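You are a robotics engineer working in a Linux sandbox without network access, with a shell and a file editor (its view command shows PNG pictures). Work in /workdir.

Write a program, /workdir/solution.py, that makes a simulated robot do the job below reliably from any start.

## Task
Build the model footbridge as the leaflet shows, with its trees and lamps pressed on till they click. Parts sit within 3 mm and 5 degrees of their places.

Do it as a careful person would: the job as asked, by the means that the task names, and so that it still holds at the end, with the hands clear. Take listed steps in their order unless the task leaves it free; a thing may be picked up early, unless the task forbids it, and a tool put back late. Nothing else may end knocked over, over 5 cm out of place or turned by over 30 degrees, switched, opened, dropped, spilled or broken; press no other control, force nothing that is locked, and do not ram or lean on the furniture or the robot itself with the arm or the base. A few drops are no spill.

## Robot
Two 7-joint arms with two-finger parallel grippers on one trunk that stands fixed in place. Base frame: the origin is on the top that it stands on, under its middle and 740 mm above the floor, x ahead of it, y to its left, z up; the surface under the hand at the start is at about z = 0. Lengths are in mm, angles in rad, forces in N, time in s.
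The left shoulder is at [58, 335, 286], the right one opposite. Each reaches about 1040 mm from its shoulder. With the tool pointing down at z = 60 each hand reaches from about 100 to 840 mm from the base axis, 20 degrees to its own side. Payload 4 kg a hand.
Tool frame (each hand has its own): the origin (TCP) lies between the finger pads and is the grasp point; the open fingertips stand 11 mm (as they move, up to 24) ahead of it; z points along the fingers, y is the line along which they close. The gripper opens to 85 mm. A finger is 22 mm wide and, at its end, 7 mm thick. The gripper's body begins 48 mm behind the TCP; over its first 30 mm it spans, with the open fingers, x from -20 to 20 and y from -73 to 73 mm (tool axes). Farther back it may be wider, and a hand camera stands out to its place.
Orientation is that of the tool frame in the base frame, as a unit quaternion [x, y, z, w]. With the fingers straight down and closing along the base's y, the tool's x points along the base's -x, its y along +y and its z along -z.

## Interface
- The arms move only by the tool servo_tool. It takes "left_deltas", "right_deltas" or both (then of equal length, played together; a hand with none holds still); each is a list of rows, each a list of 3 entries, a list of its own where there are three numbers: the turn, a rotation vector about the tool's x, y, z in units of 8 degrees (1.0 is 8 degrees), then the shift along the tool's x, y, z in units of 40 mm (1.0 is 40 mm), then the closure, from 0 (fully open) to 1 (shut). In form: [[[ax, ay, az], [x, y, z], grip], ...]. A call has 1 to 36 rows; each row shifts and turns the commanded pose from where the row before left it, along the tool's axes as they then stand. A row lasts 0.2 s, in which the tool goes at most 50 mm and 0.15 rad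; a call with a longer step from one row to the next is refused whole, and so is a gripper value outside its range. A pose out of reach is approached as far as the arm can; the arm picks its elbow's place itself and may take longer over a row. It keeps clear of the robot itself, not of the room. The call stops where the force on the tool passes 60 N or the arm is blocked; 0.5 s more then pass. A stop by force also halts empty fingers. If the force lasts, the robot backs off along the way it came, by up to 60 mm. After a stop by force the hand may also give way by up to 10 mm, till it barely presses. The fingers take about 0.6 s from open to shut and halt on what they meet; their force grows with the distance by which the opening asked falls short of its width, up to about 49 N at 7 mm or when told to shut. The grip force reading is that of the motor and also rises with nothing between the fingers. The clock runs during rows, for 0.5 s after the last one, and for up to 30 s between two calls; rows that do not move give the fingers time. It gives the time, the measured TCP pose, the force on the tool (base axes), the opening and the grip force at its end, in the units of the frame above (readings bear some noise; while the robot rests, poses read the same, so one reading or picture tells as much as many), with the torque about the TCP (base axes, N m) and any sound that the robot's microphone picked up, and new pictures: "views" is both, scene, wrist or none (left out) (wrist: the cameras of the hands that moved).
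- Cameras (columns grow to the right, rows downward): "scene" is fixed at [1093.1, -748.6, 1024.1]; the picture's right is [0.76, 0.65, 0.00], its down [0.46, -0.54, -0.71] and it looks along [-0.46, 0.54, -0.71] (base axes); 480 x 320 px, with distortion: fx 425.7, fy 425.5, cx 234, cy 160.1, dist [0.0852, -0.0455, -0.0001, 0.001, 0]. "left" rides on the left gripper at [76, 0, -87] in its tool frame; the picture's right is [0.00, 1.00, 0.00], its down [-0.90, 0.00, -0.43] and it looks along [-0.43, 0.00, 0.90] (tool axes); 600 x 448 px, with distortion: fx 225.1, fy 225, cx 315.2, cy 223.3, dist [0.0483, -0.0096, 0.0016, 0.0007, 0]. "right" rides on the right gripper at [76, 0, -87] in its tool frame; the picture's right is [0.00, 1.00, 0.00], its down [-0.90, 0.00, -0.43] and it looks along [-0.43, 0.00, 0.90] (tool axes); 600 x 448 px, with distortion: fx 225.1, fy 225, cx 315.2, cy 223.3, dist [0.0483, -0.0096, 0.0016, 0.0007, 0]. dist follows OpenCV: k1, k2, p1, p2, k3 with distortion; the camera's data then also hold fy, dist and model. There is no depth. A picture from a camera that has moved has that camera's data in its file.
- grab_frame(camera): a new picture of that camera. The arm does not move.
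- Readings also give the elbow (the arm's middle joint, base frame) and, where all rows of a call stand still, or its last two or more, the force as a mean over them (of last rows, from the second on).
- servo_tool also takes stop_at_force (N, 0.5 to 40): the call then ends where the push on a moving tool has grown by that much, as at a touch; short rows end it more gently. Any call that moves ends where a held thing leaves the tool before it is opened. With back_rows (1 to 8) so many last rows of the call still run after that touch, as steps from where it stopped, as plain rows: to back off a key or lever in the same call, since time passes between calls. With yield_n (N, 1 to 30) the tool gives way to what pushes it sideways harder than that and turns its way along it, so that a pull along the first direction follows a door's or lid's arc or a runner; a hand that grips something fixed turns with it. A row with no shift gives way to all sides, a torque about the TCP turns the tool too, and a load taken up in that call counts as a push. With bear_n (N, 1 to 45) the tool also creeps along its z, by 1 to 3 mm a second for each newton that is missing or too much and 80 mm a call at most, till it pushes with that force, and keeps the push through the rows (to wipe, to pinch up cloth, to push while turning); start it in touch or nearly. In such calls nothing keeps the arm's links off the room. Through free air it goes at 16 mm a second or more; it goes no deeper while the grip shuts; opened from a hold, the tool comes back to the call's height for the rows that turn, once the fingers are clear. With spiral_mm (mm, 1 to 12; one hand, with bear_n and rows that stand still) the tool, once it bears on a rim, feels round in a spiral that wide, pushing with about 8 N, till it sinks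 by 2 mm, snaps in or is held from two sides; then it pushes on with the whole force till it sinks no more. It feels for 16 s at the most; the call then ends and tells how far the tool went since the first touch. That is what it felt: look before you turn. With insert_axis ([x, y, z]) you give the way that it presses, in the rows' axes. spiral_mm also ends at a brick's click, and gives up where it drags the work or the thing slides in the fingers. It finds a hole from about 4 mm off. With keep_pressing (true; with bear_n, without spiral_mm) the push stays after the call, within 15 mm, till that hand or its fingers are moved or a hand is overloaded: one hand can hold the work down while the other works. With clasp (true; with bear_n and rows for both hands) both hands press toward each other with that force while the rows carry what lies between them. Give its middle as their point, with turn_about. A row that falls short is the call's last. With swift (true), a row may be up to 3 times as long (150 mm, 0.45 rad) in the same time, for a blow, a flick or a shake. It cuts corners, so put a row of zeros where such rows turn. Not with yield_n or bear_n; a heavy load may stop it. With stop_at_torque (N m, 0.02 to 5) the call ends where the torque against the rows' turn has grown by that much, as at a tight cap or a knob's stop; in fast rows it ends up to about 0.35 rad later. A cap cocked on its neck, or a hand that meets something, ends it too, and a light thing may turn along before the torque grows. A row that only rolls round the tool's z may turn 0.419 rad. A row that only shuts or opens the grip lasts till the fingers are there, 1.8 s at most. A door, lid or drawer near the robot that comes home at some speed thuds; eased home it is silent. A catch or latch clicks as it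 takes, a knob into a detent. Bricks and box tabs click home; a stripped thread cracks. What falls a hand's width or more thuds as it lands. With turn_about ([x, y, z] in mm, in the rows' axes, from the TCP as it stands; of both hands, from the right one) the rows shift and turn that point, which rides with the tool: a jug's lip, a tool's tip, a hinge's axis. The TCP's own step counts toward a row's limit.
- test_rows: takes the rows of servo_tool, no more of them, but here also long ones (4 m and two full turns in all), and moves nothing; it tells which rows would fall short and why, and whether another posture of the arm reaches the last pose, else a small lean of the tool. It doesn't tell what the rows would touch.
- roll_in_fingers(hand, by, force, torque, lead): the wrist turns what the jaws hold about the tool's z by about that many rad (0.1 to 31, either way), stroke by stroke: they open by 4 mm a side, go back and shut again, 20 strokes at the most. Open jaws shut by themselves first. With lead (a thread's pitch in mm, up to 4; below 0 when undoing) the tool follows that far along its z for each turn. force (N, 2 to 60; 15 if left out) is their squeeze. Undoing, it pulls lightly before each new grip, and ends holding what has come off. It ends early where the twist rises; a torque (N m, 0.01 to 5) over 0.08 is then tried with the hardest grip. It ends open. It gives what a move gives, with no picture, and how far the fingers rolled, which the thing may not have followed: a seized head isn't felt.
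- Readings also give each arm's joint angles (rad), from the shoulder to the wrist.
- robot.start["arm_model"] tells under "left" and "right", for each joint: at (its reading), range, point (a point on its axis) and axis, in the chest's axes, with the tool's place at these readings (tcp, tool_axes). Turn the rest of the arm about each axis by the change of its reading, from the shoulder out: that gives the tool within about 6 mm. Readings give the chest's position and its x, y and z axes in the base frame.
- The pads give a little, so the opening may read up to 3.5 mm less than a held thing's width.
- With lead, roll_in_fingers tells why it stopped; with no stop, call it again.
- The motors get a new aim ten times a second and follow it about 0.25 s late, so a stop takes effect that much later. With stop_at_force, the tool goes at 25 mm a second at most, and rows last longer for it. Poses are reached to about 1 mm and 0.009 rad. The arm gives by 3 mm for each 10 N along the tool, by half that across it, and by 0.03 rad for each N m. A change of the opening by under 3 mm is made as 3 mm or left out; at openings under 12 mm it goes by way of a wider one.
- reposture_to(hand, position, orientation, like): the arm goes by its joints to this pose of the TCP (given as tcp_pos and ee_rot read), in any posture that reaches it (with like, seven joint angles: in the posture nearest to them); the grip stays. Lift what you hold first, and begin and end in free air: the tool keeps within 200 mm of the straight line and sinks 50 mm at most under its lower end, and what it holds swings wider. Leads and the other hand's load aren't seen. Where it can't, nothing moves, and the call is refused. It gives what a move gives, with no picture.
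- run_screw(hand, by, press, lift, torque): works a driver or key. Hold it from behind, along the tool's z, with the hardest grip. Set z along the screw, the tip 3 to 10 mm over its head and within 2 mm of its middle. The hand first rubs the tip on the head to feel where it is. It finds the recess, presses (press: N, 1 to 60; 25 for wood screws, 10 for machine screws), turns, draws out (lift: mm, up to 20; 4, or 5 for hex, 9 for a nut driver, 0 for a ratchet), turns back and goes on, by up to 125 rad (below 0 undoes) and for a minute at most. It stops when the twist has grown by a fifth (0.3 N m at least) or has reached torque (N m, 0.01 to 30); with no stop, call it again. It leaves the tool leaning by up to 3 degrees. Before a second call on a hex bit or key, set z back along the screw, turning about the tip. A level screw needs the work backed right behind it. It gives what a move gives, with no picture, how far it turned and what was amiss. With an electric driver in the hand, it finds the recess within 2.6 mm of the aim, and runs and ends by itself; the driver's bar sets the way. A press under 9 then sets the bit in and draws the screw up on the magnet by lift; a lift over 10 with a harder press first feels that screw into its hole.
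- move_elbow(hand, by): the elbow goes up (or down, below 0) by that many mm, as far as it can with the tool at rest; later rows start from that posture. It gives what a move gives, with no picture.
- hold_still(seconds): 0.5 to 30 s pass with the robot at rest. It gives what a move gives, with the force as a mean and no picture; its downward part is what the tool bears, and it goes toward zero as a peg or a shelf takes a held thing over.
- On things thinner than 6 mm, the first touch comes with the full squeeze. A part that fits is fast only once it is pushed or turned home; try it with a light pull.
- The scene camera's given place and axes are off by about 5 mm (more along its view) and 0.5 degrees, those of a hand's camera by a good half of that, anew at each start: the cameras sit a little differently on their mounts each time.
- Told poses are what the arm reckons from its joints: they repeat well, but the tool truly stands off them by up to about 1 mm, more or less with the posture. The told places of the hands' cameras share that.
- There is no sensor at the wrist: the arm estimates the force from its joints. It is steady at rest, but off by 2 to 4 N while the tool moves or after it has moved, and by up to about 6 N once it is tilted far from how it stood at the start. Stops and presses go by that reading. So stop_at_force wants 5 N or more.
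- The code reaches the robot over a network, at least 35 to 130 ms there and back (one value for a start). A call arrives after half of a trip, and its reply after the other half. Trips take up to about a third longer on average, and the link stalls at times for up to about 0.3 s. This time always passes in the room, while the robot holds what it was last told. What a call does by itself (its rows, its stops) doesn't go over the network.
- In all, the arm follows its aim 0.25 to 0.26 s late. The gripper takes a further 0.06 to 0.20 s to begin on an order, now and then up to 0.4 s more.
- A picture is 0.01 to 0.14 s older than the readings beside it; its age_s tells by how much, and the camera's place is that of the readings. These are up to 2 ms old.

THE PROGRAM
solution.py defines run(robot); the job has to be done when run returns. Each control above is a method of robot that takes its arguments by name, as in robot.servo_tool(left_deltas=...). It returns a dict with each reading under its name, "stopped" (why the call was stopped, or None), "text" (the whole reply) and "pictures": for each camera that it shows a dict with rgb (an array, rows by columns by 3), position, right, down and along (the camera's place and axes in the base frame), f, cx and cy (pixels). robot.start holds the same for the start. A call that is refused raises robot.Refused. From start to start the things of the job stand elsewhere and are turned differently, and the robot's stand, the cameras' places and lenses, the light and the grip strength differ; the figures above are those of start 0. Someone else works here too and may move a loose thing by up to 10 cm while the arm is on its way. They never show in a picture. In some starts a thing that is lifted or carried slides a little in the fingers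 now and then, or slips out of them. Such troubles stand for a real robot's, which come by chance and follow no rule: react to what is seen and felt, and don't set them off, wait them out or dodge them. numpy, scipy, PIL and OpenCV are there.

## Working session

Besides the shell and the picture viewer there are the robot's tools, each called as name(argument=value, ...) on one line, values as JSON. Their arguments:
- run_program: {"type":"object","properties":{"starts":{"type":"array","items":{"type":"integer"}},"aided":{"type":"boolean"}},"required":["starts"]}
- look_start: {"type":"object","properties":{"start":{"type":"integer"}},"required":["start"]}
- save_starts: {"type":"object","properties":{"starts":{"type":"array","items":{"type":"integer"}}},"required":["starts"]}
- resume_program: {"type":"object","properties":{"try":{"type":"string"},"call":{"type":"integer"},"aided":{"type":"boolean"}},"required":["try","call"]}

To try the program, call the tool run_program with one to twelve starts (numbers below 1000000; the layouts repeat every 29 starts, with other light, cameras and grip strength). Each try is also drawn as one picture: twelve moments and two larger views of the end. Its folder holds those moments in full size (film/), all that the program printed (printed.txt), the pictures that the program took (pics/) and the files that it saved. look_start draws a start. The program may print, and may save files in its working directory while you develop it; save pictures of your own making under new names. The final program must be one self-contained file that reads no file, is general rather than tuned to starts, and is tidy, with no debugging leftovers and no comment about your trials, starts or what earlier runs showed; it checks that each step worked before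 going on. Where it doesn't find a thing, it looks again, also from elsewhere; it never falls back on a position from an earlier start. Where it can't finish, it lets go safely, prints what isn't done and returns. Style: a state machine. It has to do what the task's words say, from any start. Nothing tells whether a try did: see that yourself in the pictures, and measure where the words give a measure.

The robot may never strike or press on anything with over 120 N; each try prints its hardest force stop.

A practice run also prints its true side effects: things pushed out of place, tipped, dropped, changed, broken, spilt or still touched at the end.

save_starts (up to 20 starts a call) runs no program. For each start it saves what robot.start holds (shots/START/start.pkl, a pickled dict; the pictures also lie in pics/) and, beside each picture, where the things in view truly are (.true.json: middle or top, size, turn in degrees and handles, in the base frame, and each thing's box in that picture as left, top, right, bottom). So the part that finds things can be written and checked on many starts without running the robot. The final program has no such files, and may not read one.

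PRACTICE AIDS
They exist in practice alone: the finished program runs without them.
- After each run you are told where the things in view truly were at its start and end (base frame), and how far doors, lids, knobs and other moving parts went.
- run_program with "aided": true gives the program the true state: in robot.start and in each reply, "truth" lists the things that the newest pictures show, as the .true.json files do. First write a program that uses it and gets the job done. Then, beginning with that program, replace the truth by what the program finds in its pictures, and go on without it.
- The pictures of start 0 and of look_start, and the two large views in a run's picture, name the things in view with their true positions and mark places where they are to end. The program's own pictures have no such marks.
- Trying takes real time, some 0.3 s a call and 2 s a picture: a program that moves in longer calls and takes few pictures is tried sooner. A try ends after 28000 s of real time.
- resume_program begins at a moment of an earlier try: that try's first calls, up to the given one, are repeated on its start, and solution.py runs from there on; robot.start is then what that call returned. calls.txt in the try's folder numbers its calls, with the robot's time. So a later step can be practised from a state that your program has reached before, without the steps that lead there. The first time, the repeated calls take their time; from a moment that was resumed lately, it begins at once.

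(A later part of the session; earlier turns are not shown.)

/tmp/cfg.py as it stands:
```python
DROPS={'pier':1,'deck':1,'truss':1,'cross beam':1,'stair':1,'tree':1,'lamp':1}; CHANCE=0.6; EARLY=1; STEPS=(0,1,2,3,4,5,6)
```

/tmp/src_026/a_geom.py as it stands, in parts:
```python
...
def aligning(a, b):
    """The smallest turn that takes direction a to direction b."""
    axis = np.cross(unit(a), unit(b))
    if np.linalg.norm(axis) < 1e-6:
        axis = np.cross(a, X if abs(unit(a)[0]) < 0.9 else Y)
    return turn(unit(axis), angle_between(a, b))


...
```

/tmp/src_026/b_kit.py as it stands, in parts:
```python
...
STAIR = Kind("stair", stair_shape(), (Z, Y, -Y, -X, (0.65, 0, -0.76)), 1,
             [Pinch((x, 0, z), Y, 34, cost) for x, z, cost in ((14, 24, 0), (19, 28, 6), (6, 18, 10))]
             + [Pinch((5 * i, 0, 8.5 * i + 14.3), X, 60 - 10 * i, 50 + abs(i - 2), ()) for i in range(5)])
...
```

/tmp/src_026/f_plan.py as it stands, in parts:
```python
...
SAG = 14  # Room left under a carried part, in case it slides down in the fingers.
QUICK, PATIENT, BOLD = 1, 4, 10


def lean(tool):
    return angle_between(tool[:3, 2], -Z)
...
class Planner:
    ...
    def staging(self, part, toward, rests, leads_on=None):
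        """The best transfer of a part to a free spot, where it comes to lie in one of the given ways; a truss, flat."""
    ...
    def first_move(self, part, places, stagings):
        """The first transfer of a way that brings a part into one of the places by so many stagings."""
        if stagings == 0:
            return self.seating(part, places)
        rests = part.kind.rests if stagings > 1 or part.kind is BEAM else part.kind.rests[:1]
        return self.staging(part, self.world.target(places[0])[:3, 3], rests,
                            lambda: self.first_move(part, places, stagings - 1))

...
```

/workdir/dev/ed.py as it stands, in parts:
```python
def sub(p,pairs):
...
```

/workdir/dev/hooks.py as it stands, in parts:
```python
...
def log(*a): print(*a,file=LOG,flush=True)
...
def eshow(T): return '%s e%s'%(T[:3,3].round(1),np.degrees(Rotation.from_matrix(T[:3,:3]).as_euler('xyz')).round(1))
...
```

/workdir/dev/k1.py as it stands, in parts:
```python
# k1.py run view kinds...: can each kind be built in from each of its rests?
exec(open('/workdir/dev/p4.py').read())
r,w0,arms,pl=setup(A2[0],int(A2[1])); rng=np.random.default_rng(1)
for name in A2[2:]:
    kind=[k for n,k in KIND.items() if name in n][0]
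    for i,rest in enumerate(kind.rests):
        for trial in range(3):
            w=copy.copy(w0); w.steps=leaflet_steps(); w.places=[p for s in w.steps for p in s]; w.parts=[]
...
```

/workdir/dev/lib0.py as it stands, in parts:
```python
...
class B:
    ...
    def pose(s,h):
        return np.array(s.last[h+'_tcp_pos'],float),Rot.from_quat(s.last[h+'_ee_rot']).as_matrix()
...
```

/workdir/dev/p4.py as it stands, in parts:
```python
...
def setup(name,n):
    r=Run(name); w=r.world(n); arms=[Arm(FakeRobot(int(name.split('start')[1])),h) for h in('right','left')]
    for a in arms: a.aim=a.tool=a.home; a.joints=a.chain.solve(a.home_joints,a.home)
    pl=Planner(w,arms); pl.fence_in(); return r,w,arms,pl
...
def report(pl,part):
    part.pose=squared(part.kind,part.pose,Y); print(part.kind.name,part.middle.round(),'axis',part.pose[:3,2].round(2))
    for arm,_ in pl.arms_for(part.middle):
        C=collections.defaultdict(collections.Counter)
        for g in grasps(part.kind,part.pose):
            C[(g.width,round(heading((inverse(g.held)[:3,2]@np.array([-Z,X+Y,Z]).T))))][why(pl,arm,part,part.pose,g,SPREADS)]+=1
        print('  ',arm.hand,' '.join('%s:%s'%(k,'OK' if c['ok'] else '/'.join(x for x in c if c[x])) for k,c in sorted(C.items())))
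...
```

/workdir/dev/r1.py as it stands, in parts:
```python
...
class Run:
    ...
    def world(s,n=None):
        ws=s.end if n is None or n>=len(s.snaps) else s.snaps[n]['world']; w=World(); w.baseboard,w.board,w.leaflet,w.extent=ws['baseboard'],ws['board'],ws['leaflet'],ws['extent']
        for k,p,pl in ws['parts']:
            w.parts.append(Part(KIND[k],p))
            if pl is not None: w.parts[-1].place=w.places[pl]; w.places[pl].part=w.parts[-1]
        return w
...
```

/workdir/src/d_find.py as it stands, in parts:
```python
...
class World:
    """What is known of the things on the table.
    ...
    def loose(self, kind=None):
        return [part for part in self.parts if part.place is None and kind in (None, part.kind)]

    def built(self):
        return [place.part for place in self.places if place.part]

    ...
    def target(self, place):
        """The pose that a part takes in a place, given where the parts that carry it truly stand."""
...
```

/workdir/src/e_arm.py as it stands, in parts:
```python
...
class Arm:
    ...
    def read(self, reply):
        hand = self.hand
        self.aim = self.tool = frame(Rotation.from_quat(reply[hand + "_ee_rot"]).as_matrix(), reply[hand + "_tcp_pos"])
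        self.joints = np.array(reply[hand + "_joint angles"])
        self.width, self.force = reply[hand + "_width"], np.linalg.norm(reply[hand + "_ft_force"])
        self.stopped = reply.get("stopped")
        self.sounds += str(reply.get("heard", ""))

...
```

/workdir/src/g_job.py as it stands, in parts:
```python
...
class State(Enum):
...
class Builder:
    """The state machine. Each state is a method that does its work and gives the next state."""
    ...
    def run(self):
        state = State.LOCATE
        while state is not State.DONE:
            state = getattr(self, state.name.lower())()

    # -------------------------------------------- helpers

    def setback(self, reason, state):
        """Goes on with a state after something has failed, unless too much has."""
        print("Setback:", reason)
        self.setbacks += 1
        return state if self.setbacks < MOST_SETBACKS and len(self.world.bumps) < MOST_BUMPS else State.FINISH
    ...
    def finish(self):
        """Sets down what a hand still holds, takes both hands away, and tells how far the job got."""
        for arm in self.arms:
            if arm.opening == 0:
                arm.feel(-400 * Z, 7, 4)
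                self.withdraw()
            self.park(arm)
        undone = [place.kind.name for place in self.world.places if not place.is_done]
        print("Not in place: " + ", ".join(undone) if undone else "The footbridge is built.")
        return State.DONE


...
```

View /workdir/pics/a.png

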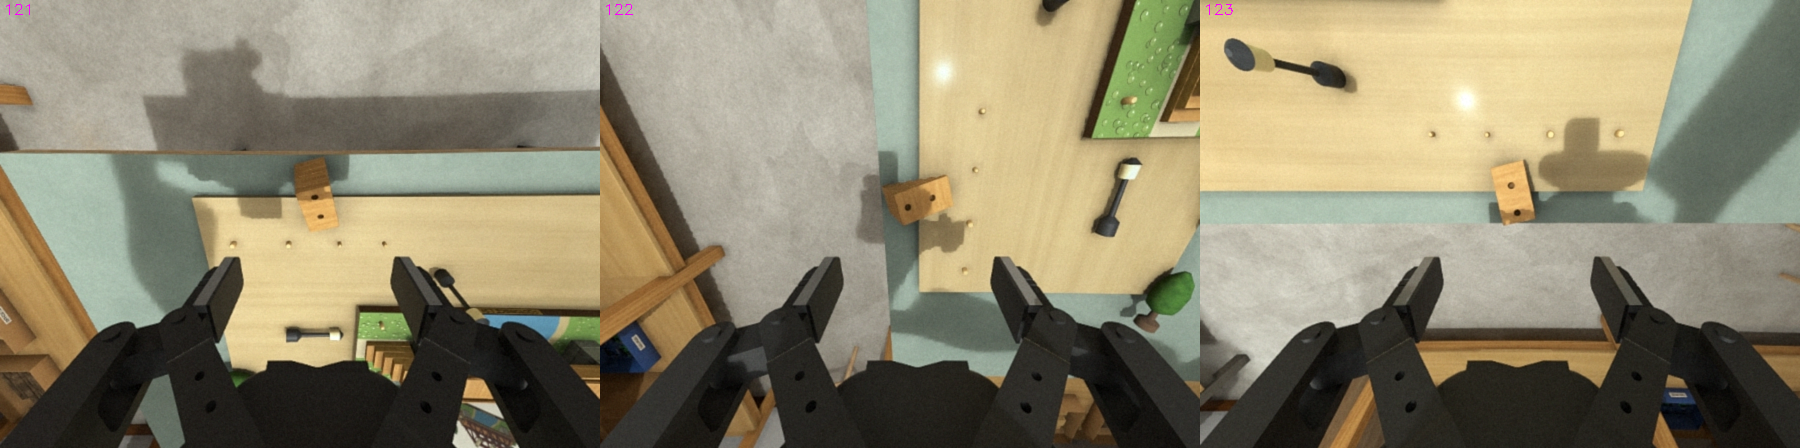

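```bash
cd /workdir; cat > dev/p7.py <<'E'
import sys; B2=sys.argv[1:]; sys.argv=sys.argv[:1]
exec(open('/workdir/dev/p4.py').read())
r=Run(B2[0])
for n in range(len(r.snaps)-1,0,-1):
    w=r.world(n)
    if any(p.kind is STAIR and p.pose[2,2]<-0.3 for p in w.loose()): break
else: print('never known upside down')
print(n); r,w,arms,pl=setup(B2[0],n); pickle.dump(n,open('/tmp/n.pkl','wb'))
for p in w.loose(STAIR): report(pl,p); print(eshow(p.pose))
E
python3 dev/p7.py 025_start89; grep "part stair" runs/025_start89/log.txt | tail -8; timeout 500 python3 dev/k1.py 026_start203 20 stair
```

```text
98
stair [688. 188.  15.] axis [ 0.37  0.09 -0.92]
   right (20, -180):ik (20, -165):floor (20, -150):floor (20, -135):floor (20, 135):ik (20, 150):ik (20, 165):ik (30, -180):ik (30, -165):floor (30, -150):floor (30, -135):floor (30, 135):ik (30, 150):ik (30, 165):ik (34, -165):ik (34, -150):ik (34, -135):ik (34, -120):ik (34, -105):ik (34, 150):OK (34, 165):OK (34, 180):OK (40, -180):ik (40, -165):floor (40, -150):floor (40, -135):floor (40, 135):ik (40, 150):ik (40, 165):ik (50, -180):ik (50, -165):floor (50, -150):floor (50, -135):floor (50, 135):ik (50, 150):ik (50, 165):ik (60, -180):floor/ik (60, -165):floor (60, -150):floor (60, -135):floor (60, 135):ik (60, 150):ik (60, 165):ik
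   left (20, -180):floor (20, -165):floor (20, -150):ik/floor (20, -135):ik (20, 135):floor (20, 150):floor (20, 165):floor (30, -180):floor (30, -165):floor (30, -150):ik/floor (30, -135):ik (30, 135):floor (30, 150):floor (30, 165):floor (34, -165):OK (34, -150):OK (34, -135):ik (34, -120):ik (34, -105):ik (34, 150):OK (34, 165):OK (34, 180):OK (40, -180):floor (40, -165):floor (40, -150):floor (40, -135):ik (40, 135):floor (40, 150):floor (40, 165):floor (50, -180):floor (50, -165):floor (50, -150):floor (50, -135):ik (50, 135):floor (50, 150):floor (50, 165):floor (60, -180):floor (60, -165):floor (60, -150):floor (60, -135):ik (60, 135):floor (60, 150):floor (60, 165):floor
[678.35 185.79  38.83] e[-179.8   -22.46   13.4 ]
  part stair [687.8 188.1  15.3] [-179.8  -22.5   13.4] 0.76 c0.90
  part stair [688.1 188.1  15.3] [-179.9  -22.6   13.4] 0.77 c0.92
  part stair [687.8 188.   15.4] [179.9 -23.6  13.5] 0.74 c0.91
  part stair [688.  188.1  15.2] [-179.9  -22.6   13.5] 0.79 c0.92
  part stair [687.9 188.   15.1] [179.9 -22.6  13.5] 0.78 c0.92
  part stair [688.  188.   14.8] [179.9 -22.4  13.6] 0.77 c0.91
  part stair [687.8 188.2  15.1] [180.  -22.4  13.5] 0.77 c0.92
  part stair [688.  188.1  15. ] [-179.9  -22.5   13.5] 0.78 c0.92
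stair rest 0 [577. 271.  37.] -118 l w34 0/0 0s
stair rest 0 [550. 179.  38.] -72 l w34 0/0 0s
stair rest 0 [ 627. -106.   38.] -125 r w34 0/0 0s
stair rest 1 [ 592. -296.   29.] 0 r w40 45/45 > l w34 0/0 4s
stair rest 1 [462. 281.  29.] -76 r w30 30/60 > l w34 0/0 2s
stair rest 1 [ 620. -240.   29.] 79 r w40 0/0 > l w40 30/60 > r w34 0/0 7s
stair rest 2 [633. -58.  29.] -45 r w40 0/0 > l w30 30/60 > l w34 0/0 5s
stair rest 2 [592.   0.  29.] 33 r w40 45/45 > r w34 0/0 2s
stair rest 2 [ 642. -305.   29.] 38 r w40 45/45 > r w34 0/0 3s
stair rest 3 [419. 204.  42.] -100 l w34 45/45 > l w34 0/0 1s
stair rest 3 [ 663. -242.   42.] -38 r w34 0/0 > l w34 45/45 > l w34 0/0 2s
stair rest 3 [546. 230.  42.] -58 l w34 45/45 > l w34 0/0 1s
stair rest 4 [ 560. -325.   19.] 24 NONE 5s
stair rest 4 [ 592. -446.   19.] 62 NONE 5s
stair rest 4 [488. 209.  19.] -158 NONE 5s
```

```bash
cd /workdir; for r in 017_start2 017_start10 020_start12 020_start2 020_start7 021_start12 021_start2 021_start7 022_start106 025_start89 025_start91 025_start92 025_start98 026_start204 026_start210; do echo "$r: $(grep -h 'DROPPED deck\|FORGET deck' runs/$r/log.txt | head -1 | tr -s ' ') -> $(awk '/deck slipped out/{f=1} f&&/part deck/{print; n++; if(n==1) exit}' runs/$r/log.txt | tr -s ' ')  .. $(grep -h 'part deck' runs/$r/log.txt | tail -1| tr -s ' ')"; done; echo; for r in 024_start100 024_start101 024_start102 024_start103 024_start104 024_start106 025_start87 025_start90 025_start91 025_start98; do echo "$r: $(awk '/stair slipped out/{f=1} f&&/part stair/{l=$0} f&&/^CHOOSE/{print l; f=0}' runs/$r/log.txt | tr -s ' ')"; done
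```

```text
017_start2:  FORGET deck [502. -98. 112.] ->  part deck [ 564.4 -136.5 19.5] [-0. 0. 93.2] 0.57 c0.94  ..  part deck [ 564.5 -136.5 19.5] [ 0. 0. 93.2] 0.58 c0.92
017_start10:  FORGET deck [536. -99. 114.] ->  part deck [ 611. -131.4 19.5] [ -0. 0. -74.8] 0.75 c0.93  ..  part deck [ 611. -131.4 19.5] [ -0. 0. -74.8] 0.75 c0.93
020_start12:  FORGET deck [562. -70. 49.] ->  part deck [561.3 -69.3 19.5] [ 0. -0. -90.7] 0.70 c0.94  ..  part deck [562.2 -69.3 19.5] [ -0. -0. -90.6] 0.70 c0.93
020_start2:  FORGET deck [ 560. -140. 50.] ->  part deck [ 559.5 -140.2 19.5] [-0. 0. 89.9] 0.59 c0.88  ..  part deck [589.6 -67.2 19.5] [ -0. 0. -89.7] 0.59 c0.97
020_start7:  FORGET deck [559. -70. 48.] ->  part deck [558.8 -70.5 19.5] [ 0. -0. 90.9] 0.75 c0.91  ..  part deck [559.1 -70.4 19.5] [ 0. -0. 90.9] 0.74 c0.92
021_start12:  FORGET deck [562. -70. 49.] ->  part deck [562.8 -70.2 19.5] [ 0. -0. -89.9] 0.68 c0.94  ..  part deck [562.8 -70.2 19.5] [ -0. -0. -89.9] 0.68 c0.94
021_start2:  FORGET deck [ 560. -140. 50.] ->  part deck [ 560. -140. 19.5] [ 0. 0. -90.8] 0.60 c0.89  ..  part deck [ 582.7 -139.8 19.5] [ 0. -0. -90.8] 0.58 c0.97
021_start7:  FORGET deck [562. -70. 49.] ->  part deck [561.8 -70.4 19.5] [ -0. -0. -90.7] 0.74 c0.93  ..  part deck [ 601.5 -123.4 19.5] [ 0. 0. 90.7] 0.70 c0.92
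022_start106:  FORGET deck [454. -70. 113.] ->  part deck [532. -70.1 19.5] [ 0. -0. 89.8] 0.73 c0.90  ..  part deck [532. -70.1 19.5] [ 0. -0. 89.8] 0.73 c0.90
025_start89:  DROPPED deck 3 7 [ 549.02 -123.75 113.32] ->  part deck [ 560.4 -124.9 19.5] [ 0. -0. 87.2] 0.64 c0.95  ..  part deck [ 582.9 -125.4 19.5] [-0. -0. 86.8] 0.60 c0.91
025_start91:  DROPPED deck 6 7 [428.43 -28.17 127. ] ->  part deck [428.2 -27.9 70.3] [-177.8 0.7 -86.4] 0.55 c0.89  ..  part deck [428.4 -27.7 71.1] [ 1.8 -0.1 93.7] 0.59 c0.91
025_start92:  DROPPED deck 5 7 [484.54 -67.74 127.6 ] ->  part deck [538.5 -67.4 28.7] [162.8 0.5 -89.1] 0.73 c0.98  ..  part deck [538.7 -67.6 28.4] [163. 0.3 -89.1] 0.66 c0.97
025_start98:  DROPPED deck 7 7 [370.67 -10.63 98.18] ->  part deck [370.4 -11. 70.9] [ -0.6 -0.3 134.9] 0.62 c0.93  ..  part deck [370.4 -11. 70.9] [ -0.6 -0.3 134.9] 0.62 c0.93
026_start204:  FORGET deck [564. -92. 39.] ->  part deck [563.9 -92.4 19.5] [ 0. -0. -88.8] 0.73 c0.92  ..  part deck [563.9 -92.4 19.5] [ 0. -0. -88.8] 0.73 c0.92
026_start210:  FORGET deck [609. -70. 40.] ->  part deck [609.4 -70. 19.5] [ 0. -0. 89.9] 0.69 c0.94  ..  part deck [609.4 -70. 19.5] [ 0. -0. 89.9] 0.69 c0.94

024_start100:  part stair [ 493.4 -414.4 25.6] [-155.1 -12.8 -56.6] 0.64 c0.56
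024_start101:  part stair [498.2 101.3 29. ] [ 90. -0. 141.3] 0.69 c0.97
024_start102:  part stair [480. 165.2 37.5] [ 0. 0. -87.1] 0.71 c0.96
024_start103:  part stair [455.4 87.4 53.5] [ -0. -0. -89.] 0.69 c0.95
024_start104:  part stair [418. 221.9 37.5] [ -0. 0. -58.3] 0.62 c0.93
024_start106:  part stair [529.7 375.3 25.5] [ 0. 0. 179.4] 0.72 c0.87
025_start87:  part stair [ 565.9 -155.1 29. ] [-90. -0. 68.8] 0.57 c0.95
 part stair [ 573.2 -181.3 29. ] [-90. -0. 88.7] 0.58 c0.94
025_start90:  part stair [446.9 303.6 29. ] [-90. 0. -54.2] 0.69 c0.94
025_start91:  part stair [402.9 365.5 25.5] [ 0. 0. 28.6] 0.65 c0.89
025_start98:  part stair [220.5 91.8 53.5] [ -0. -0. 157.5] 0.63 c0.96
```

```bash
cd /workdir; cat > /tmp/e.py <<'E'
exec(open('/workdir/dev/ed.py').read())
sub('src/f_plan.py',[
('''QUICK, PATIENT, BOLD = 1, 4, 10
''','''QUICK, PATIENT, BOLD = 1, 4, 10
# No hand turns a stair far enough from lying on its steps; set on an edge so, it tips onto its foot or its back.
TEETERS = [aligning(up, Z) for up in ((0.47, 0, 0.88), (-0.94, 0, -0.34))]
'''),
('''        return self.staging(part, self.world.target(places[0])[:3, 3], rests,
''','''        teeters = TEETERS if part.kind is STAIR and part.pose[2, 2] < -0.4 else []
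        return self.staging(part, self.world.target(places[0])[:3, 3], rests + teeters,
''')])
E
python3 /tmp/e.py; sed -i 's/    for i,rest in enumerate(kind.rests):/    for i,rest in list(enumerate(kind.rests))[int(os.environ.get("R",0)):]:/; s/^r,w0,arms/import os; r,w0,arms/; s/for trial in range(3)/for trial in range(int(os.environ.get("N",3)))/' dev/k1.py; R=4 N=10 timeout 500 python3 dev/k1.py 026_start203 20 stair;  timeout 300 python3 dev/p4.py 025_start89:98 | tail -1
cat > dev/x_flip.py <<'E'

# ---- test: lays the stairs on their steps first
World.open_places=lambda self: next(filter(None,([p for p in self.steps[i] if p.part is None] for i in STEPS)),[])
old_choose=Builder.choose; FL=[2]
def choose_(self):
    up=[p for p in self.world.loose(STAIR) if p.pose[2,2]>0.8]
    if FL[0] and up and not self.world.traces:
        FL[0]-=1; self.planner.patience=PATIENT
        self.transfer=self.planner.staging(up[0],up[0].middle,[aligning((0.96,0,-0.28),Z)])
        if self.transfer: log('  FLIPPING'); return State.APPROACH
    return old_choose(self)
Builder.choose=choose_
Builder.inspect=lambda self: State.FINISH
E
echo "STEPS=[2]" > /tmp/cfg.py; dev/build.sh dev/hooks.py /tmp/cfg.py dev/x_flip.py
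```

```text
stair rest 4 [577. 271.  19.] 62 l w34 49/62 > l w34 28/0 1s
stair rest 4 [550. 179.  19.] 108 l w34 49/62 > l w34 28/0 1s
stair rest 4 [ 627. -106.   19.] 55 r w34 4/4 > r w34 49/62 > l w34 28/0 5s
stair rest 4 [ 592. -296.   19.] -180 l w34 49/62 > r w34 28/0 1s
stair rest 4 [462. 281.  19.] 105 l w34 49/62 > l w34 28/0 1s
stair rest 4 [ 620. -240.   19.] -101 r w34 49/62 > l w34 28/0 1s
stair rest 4 [633. -58.  19.] 134 r w34 49/62 > l w34 28/0 1s
stair rest 4 [592.   0.  19.] -148 l w34 4/4 > r w34 49/62 > l w34 28/0 3s
stair rest 4 [ 436. -338.   19.] 156 r w34 4/4 > r w34 49/62 > l w34 28/0 5s
stair rest 4 [ 642. -305.   19.] -142 r w34 49/62 > l w34 28/0 1s
stair [688. 188.  15.] left [ 570.   -138.67   38.  ] e[180.   -40.54 -60.16] cost 57 width 34 open 52/42 lean 8/11 tcp [25.  0. 17.] 7s
2475 solution.py
```

```bash
cd /workdir; sed -i 's/((0.47, 0, 0.88), (-0.94, 0, -0.34))/((0.55, 0, 0.84), (-0.94, 0, -0.34))/' src/f_plan.py; dev/build.sh dev/hooks.py /tmp/cfg.py dev/x_flip.py
```

```text
2475 solution.py
```

run_program(starts=[2,6,28])

```text
start 2: the program ran to its end; ended at 305 s after 161 calls; force stops 0; side effects: none; picture: runs/027_start2/film.png
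truly, at the start (base frame, mm): bridge baseboard middle [455.0, -70.0, 25.0], turned 90.0 degrees; bridge deck middle [580.0, -142.0, 20.0], turned 94.0 degrees; bridge pier middle [510.0, 201.0, 36.0], turned -130.0 degrees; bridge stair middle [452.0, 267.0, 38.0], turned -11.0 degrees; bridge truss middle [505.0, -380.0, 55.0], turned -180.0 degrees; bridge pier middle [563.0, 283.0, 36.0], turned 56.0 degrees; bridge stair middle [681.0, 288.0, 38.0], turned -103.0 degrees; bridge truss middle [505.0, -435.0, 55.0], turned -180.0 degrees; cross beam middle [481.0, -317.0, 17.0], turned -75.0 degrees; cross beam middle [669.0, -358.0, 17.0], turned -154.0 degrees; cross beam middle [672.0, -193.0, 17.0], turned -164.0 degrees; model street lamp middle [625.0, 105.0, 54.0], turned 90.0 degrees; model tree middle [377.0, 326.0, 27.0], turned 81.0 degrees; model street lamp middle [625.0, 160.0, 54.0], turned 90.0 degrees; model tree middle [371.0, 182.0, 27.0], turned 104.0 degrees; bridge project board middle [525.0, -70.0, 11.0], turned 90.0 degrees
truly, at the end (base frame, mm): bridge baseboard middle [455.0, -70.0, 25.0], turned 90.0 degrees; bridge deck middle [580.0, -142.0, 20.0], turned 94.0 degrees; bridge pier middle [510.0, 201.0, 36.0], turned -130.0 degrees; bridge stair middle [455.0, 87.0, 54.0], turned -90.0 degrees; bridge truss middle [505.0, -380.0, 55.0], turned -180.0 degrees; bridge pier middle [563.0, 283.0, 36.0], turned 56.0 degrees; bridge stair middle [455.0, -227.0, 54.0], turned 90.0 degrees; bridge truss middle [505.0, -435.0, 55.0], turned -180.0 degrees; cross beam middle [481.0, -317.0, 17.0], turned -75.0 degrees; cross beam middle [669.0, -358.0, 17.0], turned -154.0 degrees; cross beam middle [672.0, -193.0, 17.0], turned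 -164.0 degrees; model street lamp middle [625.0, 105.0, 54.0], turned 90.0 degrees; model tree middle [374.0, 327.0, 27.0], turned 170.0 degrees; model street lamp middle [625.0, 160.0, 54.0], turned 90.0 degrees; model tree middle [369.0, 181.0, 27.0], turned -166.0 degrees; orange t-shirt middle [180.0, -544.0, 39.0], its own corners (two of the hem, then the upper outer ends) [[185.0, -463.0, 6.0], [203.0, -539.0, 5.0], [82.0, -560.0, 5.0], [253.0, -483.0, 7.0]], the middle of its top edge [127.0, -636.0, 6.0], 17% lying open
Setback: the stair slipped out
Setback: the stair slid in the fingers
Not in place: pier, pier, deck, truss, truss, cross beam, cross beam, cross beam, tree, tree, lamp, lamp
views 39 calls 86 cpu 73

start 6: the program ran to its end; ended at 557 s after 283 calls; force stops 0; side effects: none; picture: runs/027_start6/film.png
truly, at the start (base frame, mm): bridge baseboard middle [455.0, -70.0, 25.0], turned 90.0 degrees; bridge deck middle [610.0, -70.0, 20.0], turned 90.0 degrees; bridge pier middle [494.0, 195.0, 36.0], turned 15.0 degrees; bridge stair middle [387.0, 185.0, 38.0], turned -87.0 degrees; bridge truss middle [505.0, -380.0, 55.0], turned 180.0 degrees; bridge pier middle [525.0, 275.0, 36.0], turned 90.0 degrees; bridge stair middle [398.0, 300.0, 38.0], turned 66.0 degrees; bridge truss middle [505.0, -435.0, 55.0], turned 180.0 degrees; cross beam middle [666.0, -62.0, 17.0], turned -3.0 degrees; cross beam middle [452.0, -308.0, 17.0], turned 45.0 degrees; cross beam middle [638.0, -283.0, 17.0], turned 47.0 degrees; model street lamp middle [625.0, 105.0, 54.0], turned 90.0 degrees; model tree middle [613.0, 323.0, 27.0], turned 105.0 degrees; model street lamp middle [625.0, 160.0, 54.0], turned 90.0 degrees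; model tree middle [671.0, 343.0, 21.0], turned 134.0 degrees; bridge project board middle [525.0, -70.0, 11.0], turned 90.0 degrees
truly, at the end (base frame, mm): bridge baseboard middle [455.0, -70.0, 25.0], turned 90.0 degrees; bridge deck middle [610.0, -70.0, 20.0], turned 90.0 degrees; bridge pier middle [494.0, 195.0, 36.0], turned 15.0 degrees; bridge stair middle [455.0, -227.0, 54.0], turned 90.0 degrees; bridge truss middle [505.0, -380.0, 55.0], turned 180.0 degrees; bridge pier middle [525.0, 275.0, 36.0], turned 90.0 degrees; bridge stair middle [455.0, 87.0, 54.0], turned -90.0 degrees; bridge truss middle [505.0, -435.0, 55.0], turned 180.0 degrees; cross beam middle [666.0, -62.0, 17.0], turned -3.0 degrees; cross beam middle [452.0, -308.0, 17.0], turned 45.0 degrees; cross beam middle [638.0, -283.0, 17.0], turned 47.0 degrees; model street lamp middle [625.0, 105.0, 54.0], turned 90.0 degrees; model tree middle [613.0, 323.0, 27.0], turned 106.0 degrees; model street lamp middle [625.0, 160.0, 54.0], turned 90.0 degrees; model tree middle [671.0, 344.0, 21.0], turned 134.0 degrees; orange t-shirt middle [180.0, -544.0, 39.0], its own corners (two of the hem, then the upper outer ends) [[185.0, -463.0, 6.0], [203.0, -539.0, 5.0], [82.0, -560.0, 5.0], [253.0, -483.0, 7.0]], the middle of its top edge [127.0, -636.0, 6.0], 17% lying open
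Setback: the stair didn't stay
Setback: the stair didn't stay
Setback: the stair didn't stay
Setback: the stair slid in the fingers
Setback: the stair didn't stay
Not in place: pier, pier, deck, truss, truss, cross beam, cross beam, cross beam, tree, tree, lamp, lamp
views 68 calls 161 cpu 86

start 28: the program ran to its end; ended at 194 s after 102 calls; force stops 0; side effects: none; picture: runs/027_start28/film.png
truly, at the start (base frame, mm): bridge baseboard middle [450.0, -68.0, 25.0], turned 89.0 degrees; bridge deck middle [605.0, -69.0, 20.0], turned 89.0 degrees; bridge pier middle [576.0, 237.0, 36.0], turned -138.0 degrees; bridge stair middle [613.0, 381.0, 26.0], turned -31.0 degrees; bridge truss middle [497.0, -378.0, 55.0], turned 179.0 degrees; bridge pier middle [493.0, 277.0, 36.0], turned 158.0 degrees; bridge stair middle [390.0, 296.0, 38.0], turned -25.0 degrees; bridge truss middle [497.0, -433.0, 55.0], turned 179.0 degrees; cross beam middle [416.0, -321.0, 17.0], turned 91.0 degrees; cross beam middle [598.0, -283.0, 17.0], turned 89.0 degrees; cross beam middle [626.0, -330.0, 17.0], turned -105.0 degrees; model street lamp middle [622.0, 105.0, 54.0], turned 89.0 degrees; model tree middle [538.0, 362.0, 15.0], turned 97.0 degrees; model street lamp middle [623.0, 160.0, 54.0], turned 89.0 degrees; model tree middle [673.0, 270.0, 27.0], turned -77.0 degrees; bridge leaflet middle [229.0, -26.0, 133.0], turned 92.0 degrees
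truly, at the end (base frame, mm): bridge baseboard middle [450.0, -68.0, 25.0], turned 89.0 degrees; bridge deck middle [605.0, -69.0, 20.0], turned 89.0 degrees; bridge pier middle [576.0, 237.0, 36.0], turned -138.0 degrees; bridge stair middle [449.0, -225.0, 54.0], turned 89.0 degrees; bridge truss middle [497.0, -378.0, 55.0], turned 179.0 degrees; bridge pier middle [493.0, 277.0, 36.0], turned 158.0 degrees; bridge stair middle [452.0, 90.0, 54.0], turned -91.0 degrees; bridge truss middle [497.0, -433.0, 55.0], turned 179.0 degrees; cross beam middle [416.0, -321.0, 17.0], turned 91.0 degrees; cross beam middle [598.0, -283.0, 17.0], turned 89.0 degrees; cross beam middle [626.0, -330.0, 17.0], turned -105.0 degrees; model street lamp middle [622.0, 105.0, 54.0], turned 89.0 degrees; model tree middle [538.0, 362.0, 15.0], turned 97.0 degrees; model street lamp middle [623.0, 160.0, 54.0], turned 89.0 degrees; model tree middle [675.0, 268.0, 27.0], turned -39.0 degrees; orange t-shirt middle [180.0, -544.0, 39.0], its own corners (two of the hem, then the upper outer ends) [[185.0, -463.0, 6.0], [203.0, -539.0, 5.0], [82.0, -560.0, 5.0], [253.0, -483.0, 7.0]], the middle of its top edge [128.0, -636.0, 6.0], 17% lying open
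Not in place: pier, pier, deck, truss, truss, cross beam, cross beam, cross beam, tree, tree, lamp, lamp
views 27 calls 51 cpu 83
```

```bash
cd /workdir; for s in 2 6 28; do echo == $s; grep "FLIPPING\|^  plan\|part stair\|SETBACK\|refit stair" runs/027_start$s/log.txt | tr -s ' ' | cut -c1-170; done
```

```text
== 2
 part stair [451.7 267.5 37.5] [ 0. 0. -10.4] 0.57 c0.97
 part stair [680.9 288.6 37.5] [ 0. 0. -103.] 0.68 c0.90
 plan stair [452. 267. 38.] left place 3 cost 8 width 34 open 52/42 lean 0/0 cam 170/90 tcp in part [14. 0. 36.38]
 refit stair [156.8 0.3 -0.2] e[ -0.3 0.1 -180. ] support 0.71
 plan stair [681. 289. 38.] left place 4 cost 14 width 34 open 52/42 lean 0/0 cam 77/-90 tcp in part [14. 0. 36.38]
 SETBACK the stair slipped out
 part stair [ 404.3 -159.1 45. ] [-90. 0. 51.2] 0.67 c0.90
 plan stair [ 404. -159. 45.] right place [ 592.7 -317.6 12. ] e[ 0. 0. -179.9] cost 146 width 50 open 68/58 lean 30/60 cam 141/-90 tcp in part [ 5. -13.13 30.38]
 SETBACK the stair slid in the fingers
 refit stair [ 97.2 -182.1 -16.7] e[ 0.5 0.2 -90. ] support 0.59
 plan stair [638. 27. 37.] left place 4 cost 14 width 34 open 52/42 lean 1/0 cam -180/-90 tcp in part [14. 0. 36.38]
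 refit stair [-157.5 -0.1 0.4] e[ 0.1 -0.4 -0.2] support 0.67
== 6
 part stair [387.3 184.7 37.5] [ -0. -0. -87.3] 0.61 c0.95
 part stair [398.4 299.8 37.5] [ 0. 0. 66.] 0.67 c0.88
 FLIPPING
 refit stair [262.9 66.4 15.2] e[-180. -73.7 -90. ] support 0.18
 SETBACK the stair didn't stay
 part stair [398.4 299.8 37.5] [ 0. 0. 66.] 0.67 c0.88
 part stair [423.8 191.4 18.6] [180. -40.5 -0. ] 0.63 c0.94
 FLIPPING
 refit stair [374.1 29.7 15.2] e[180. -73.7 150. ] support 0.14
 SETBACK the stair didn't stay
 part stair [423.8 191.4 18.6] [180. -40.5 -0. ] 0.63 c0.94
 part stair [407.9 273.4 18.6] [-180. -40.5 -120.1] 0.59 c0.94
 plan stair [408. 273. 19.] left place [399. 258.9 37.9] e[180. -40.5 30. ] cost 27 width 34 open 52/42 lean 4/4 cam -120/30 tcp in part [22.75 0. 15.25]
 refit stair [329.2 55.7 9.2] e[-179.6 -40.1 -60. ] support 0.68
 plan stair [414. 267. 18.] left place [413.4 281.1 28.4] e[ 0. -33.2 90. ] cost 102 width 34 open 52/42 lean 50/57 cam -150/90 tcp in part [23.38 0. 18. ]
 refit stair [351.8 41.9 0.5] e[ 0. -33.2 -0. ] support 0.27
 SETBACK the stair didn't stay
 part stair [423.8 191.4 18.6] [180. -40.5 -0. ] 0.63 c0.94
 part stair [413.8 286.2 37.5] [ 0. 0. 90.] 0.55 c0.97
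 plan stair [414. 286. 37.] left place 3 cost 11 width 34 open 52/42 lean 0/0 cam -90/90 tcp in part [14. 0. 36.38]
 refit stair [157.3 -0.3 0.1] e[ 0.1 -0. -179.9] support 0.67
 plan stair [424. 191. 19.] left place [428.4 175.6 38. ] e[180. -40.5 90. ] cost 50 width 34 open 52/42 lean 4/4 cam -0/90 tcp in part [22.75 0. 15.25]
 refit stair [247.2 26.2 10.4] e[-180. -40.6 -0. ] support 0.72
 plan stair [429. 193. 18.] left place [421.4 180.1 28.4] e[ 0. -33.2 -120. ] cost 126 width 34 open 44/42 lean 50/57 cam 90/60 tcp in part [31.38 0. 24. ]
 SETBACK the stair slid in the fingers
 refit stair [250.8 33.5 1.2] e[ -0.1 -33.1 150. ] support 0.08
 SETBACK the stair didn't stay
 part stair [419.5 174.9 37.5] [ -0. 0. -120.1] 0.67 c0.90
 plan stair [419. 175. 37.] right place 4 cost 12 width 34 open 52/42 lean 0/0 cam 60/-90 tcp in part [14. 0. 36.38]
 refit stair [-157. -0.3 0.4] e[-0.1 -0.1 0.1] support 0.61
== 28
 part stair [613.8 380.5 25.5] [ 0. -0. -31.] 0.63 c0.81
 part stair [390.4 295.9 37.5] [ 0. 0. -24.6] 0.53 c0.93
 plan stair [390. 296. 38.] left place 3 cost 8 width 34 open 52/42 lean 0/0 cam 155/89 tcp in part [14. 0. 36.38]
 refit stair [157.9 -0.3 0.7] e[ 0.1 -0.1 180. ] support 0.65
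 plan stair [614. 381. 26.] left place 4 cost 14 width 34 open 52/42 lean 0/0 cam 149/-91 tcp in part [14. 0. 36.38]
 refit stair [-157.5 -0.3 0.4] e[-0.2 -0.5 -0.3] support 0.69
```

```bash
cd /workdir; cat > /tmp/e.py <<'E'
exec(open('/workdir/dev/ed.py').read())
sub('src/g_job.py',[
('''        state = State.LOCATE
        while state is not State.DONE:
            state = getattr(self, state.name.lower())()
''','''        state = State.LOCATE
        while state is not State.DONE:
            try:
                state = getattr(self, state.name.lower())()
            except self.robot.Refused as refusal:
                print("A call was refused:", refusal)
                state = State.DONE if state is State.FINISH else State.FINISH
        undone = [place.kind.name for place in self.world.places if not place.is_done]
        print("Not in place: " + ", ".join(undone) if undone else "The footbridge is built.")
'''),
('''        """Sets down what a hand still holds, takes both hands away, and tells how far the job got."""''','''        """Sets down what a hand still holds, and takes both hands away."""'''),
('''        undone = [place.kind.name for place in self.world.places if not place.is_done]
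        print("Not in place: " + ", ".join(undone) if undone else "The footbridge is built.")
        return State.DONE
''','''        return State.DONE
''')])
E
python3 /tmp/e.py; rm -rf /tmp/src_028; cp -r src /tmp/src_028; dev/build.sh dev/hooks.py
```

```text
2465 solution.py
```

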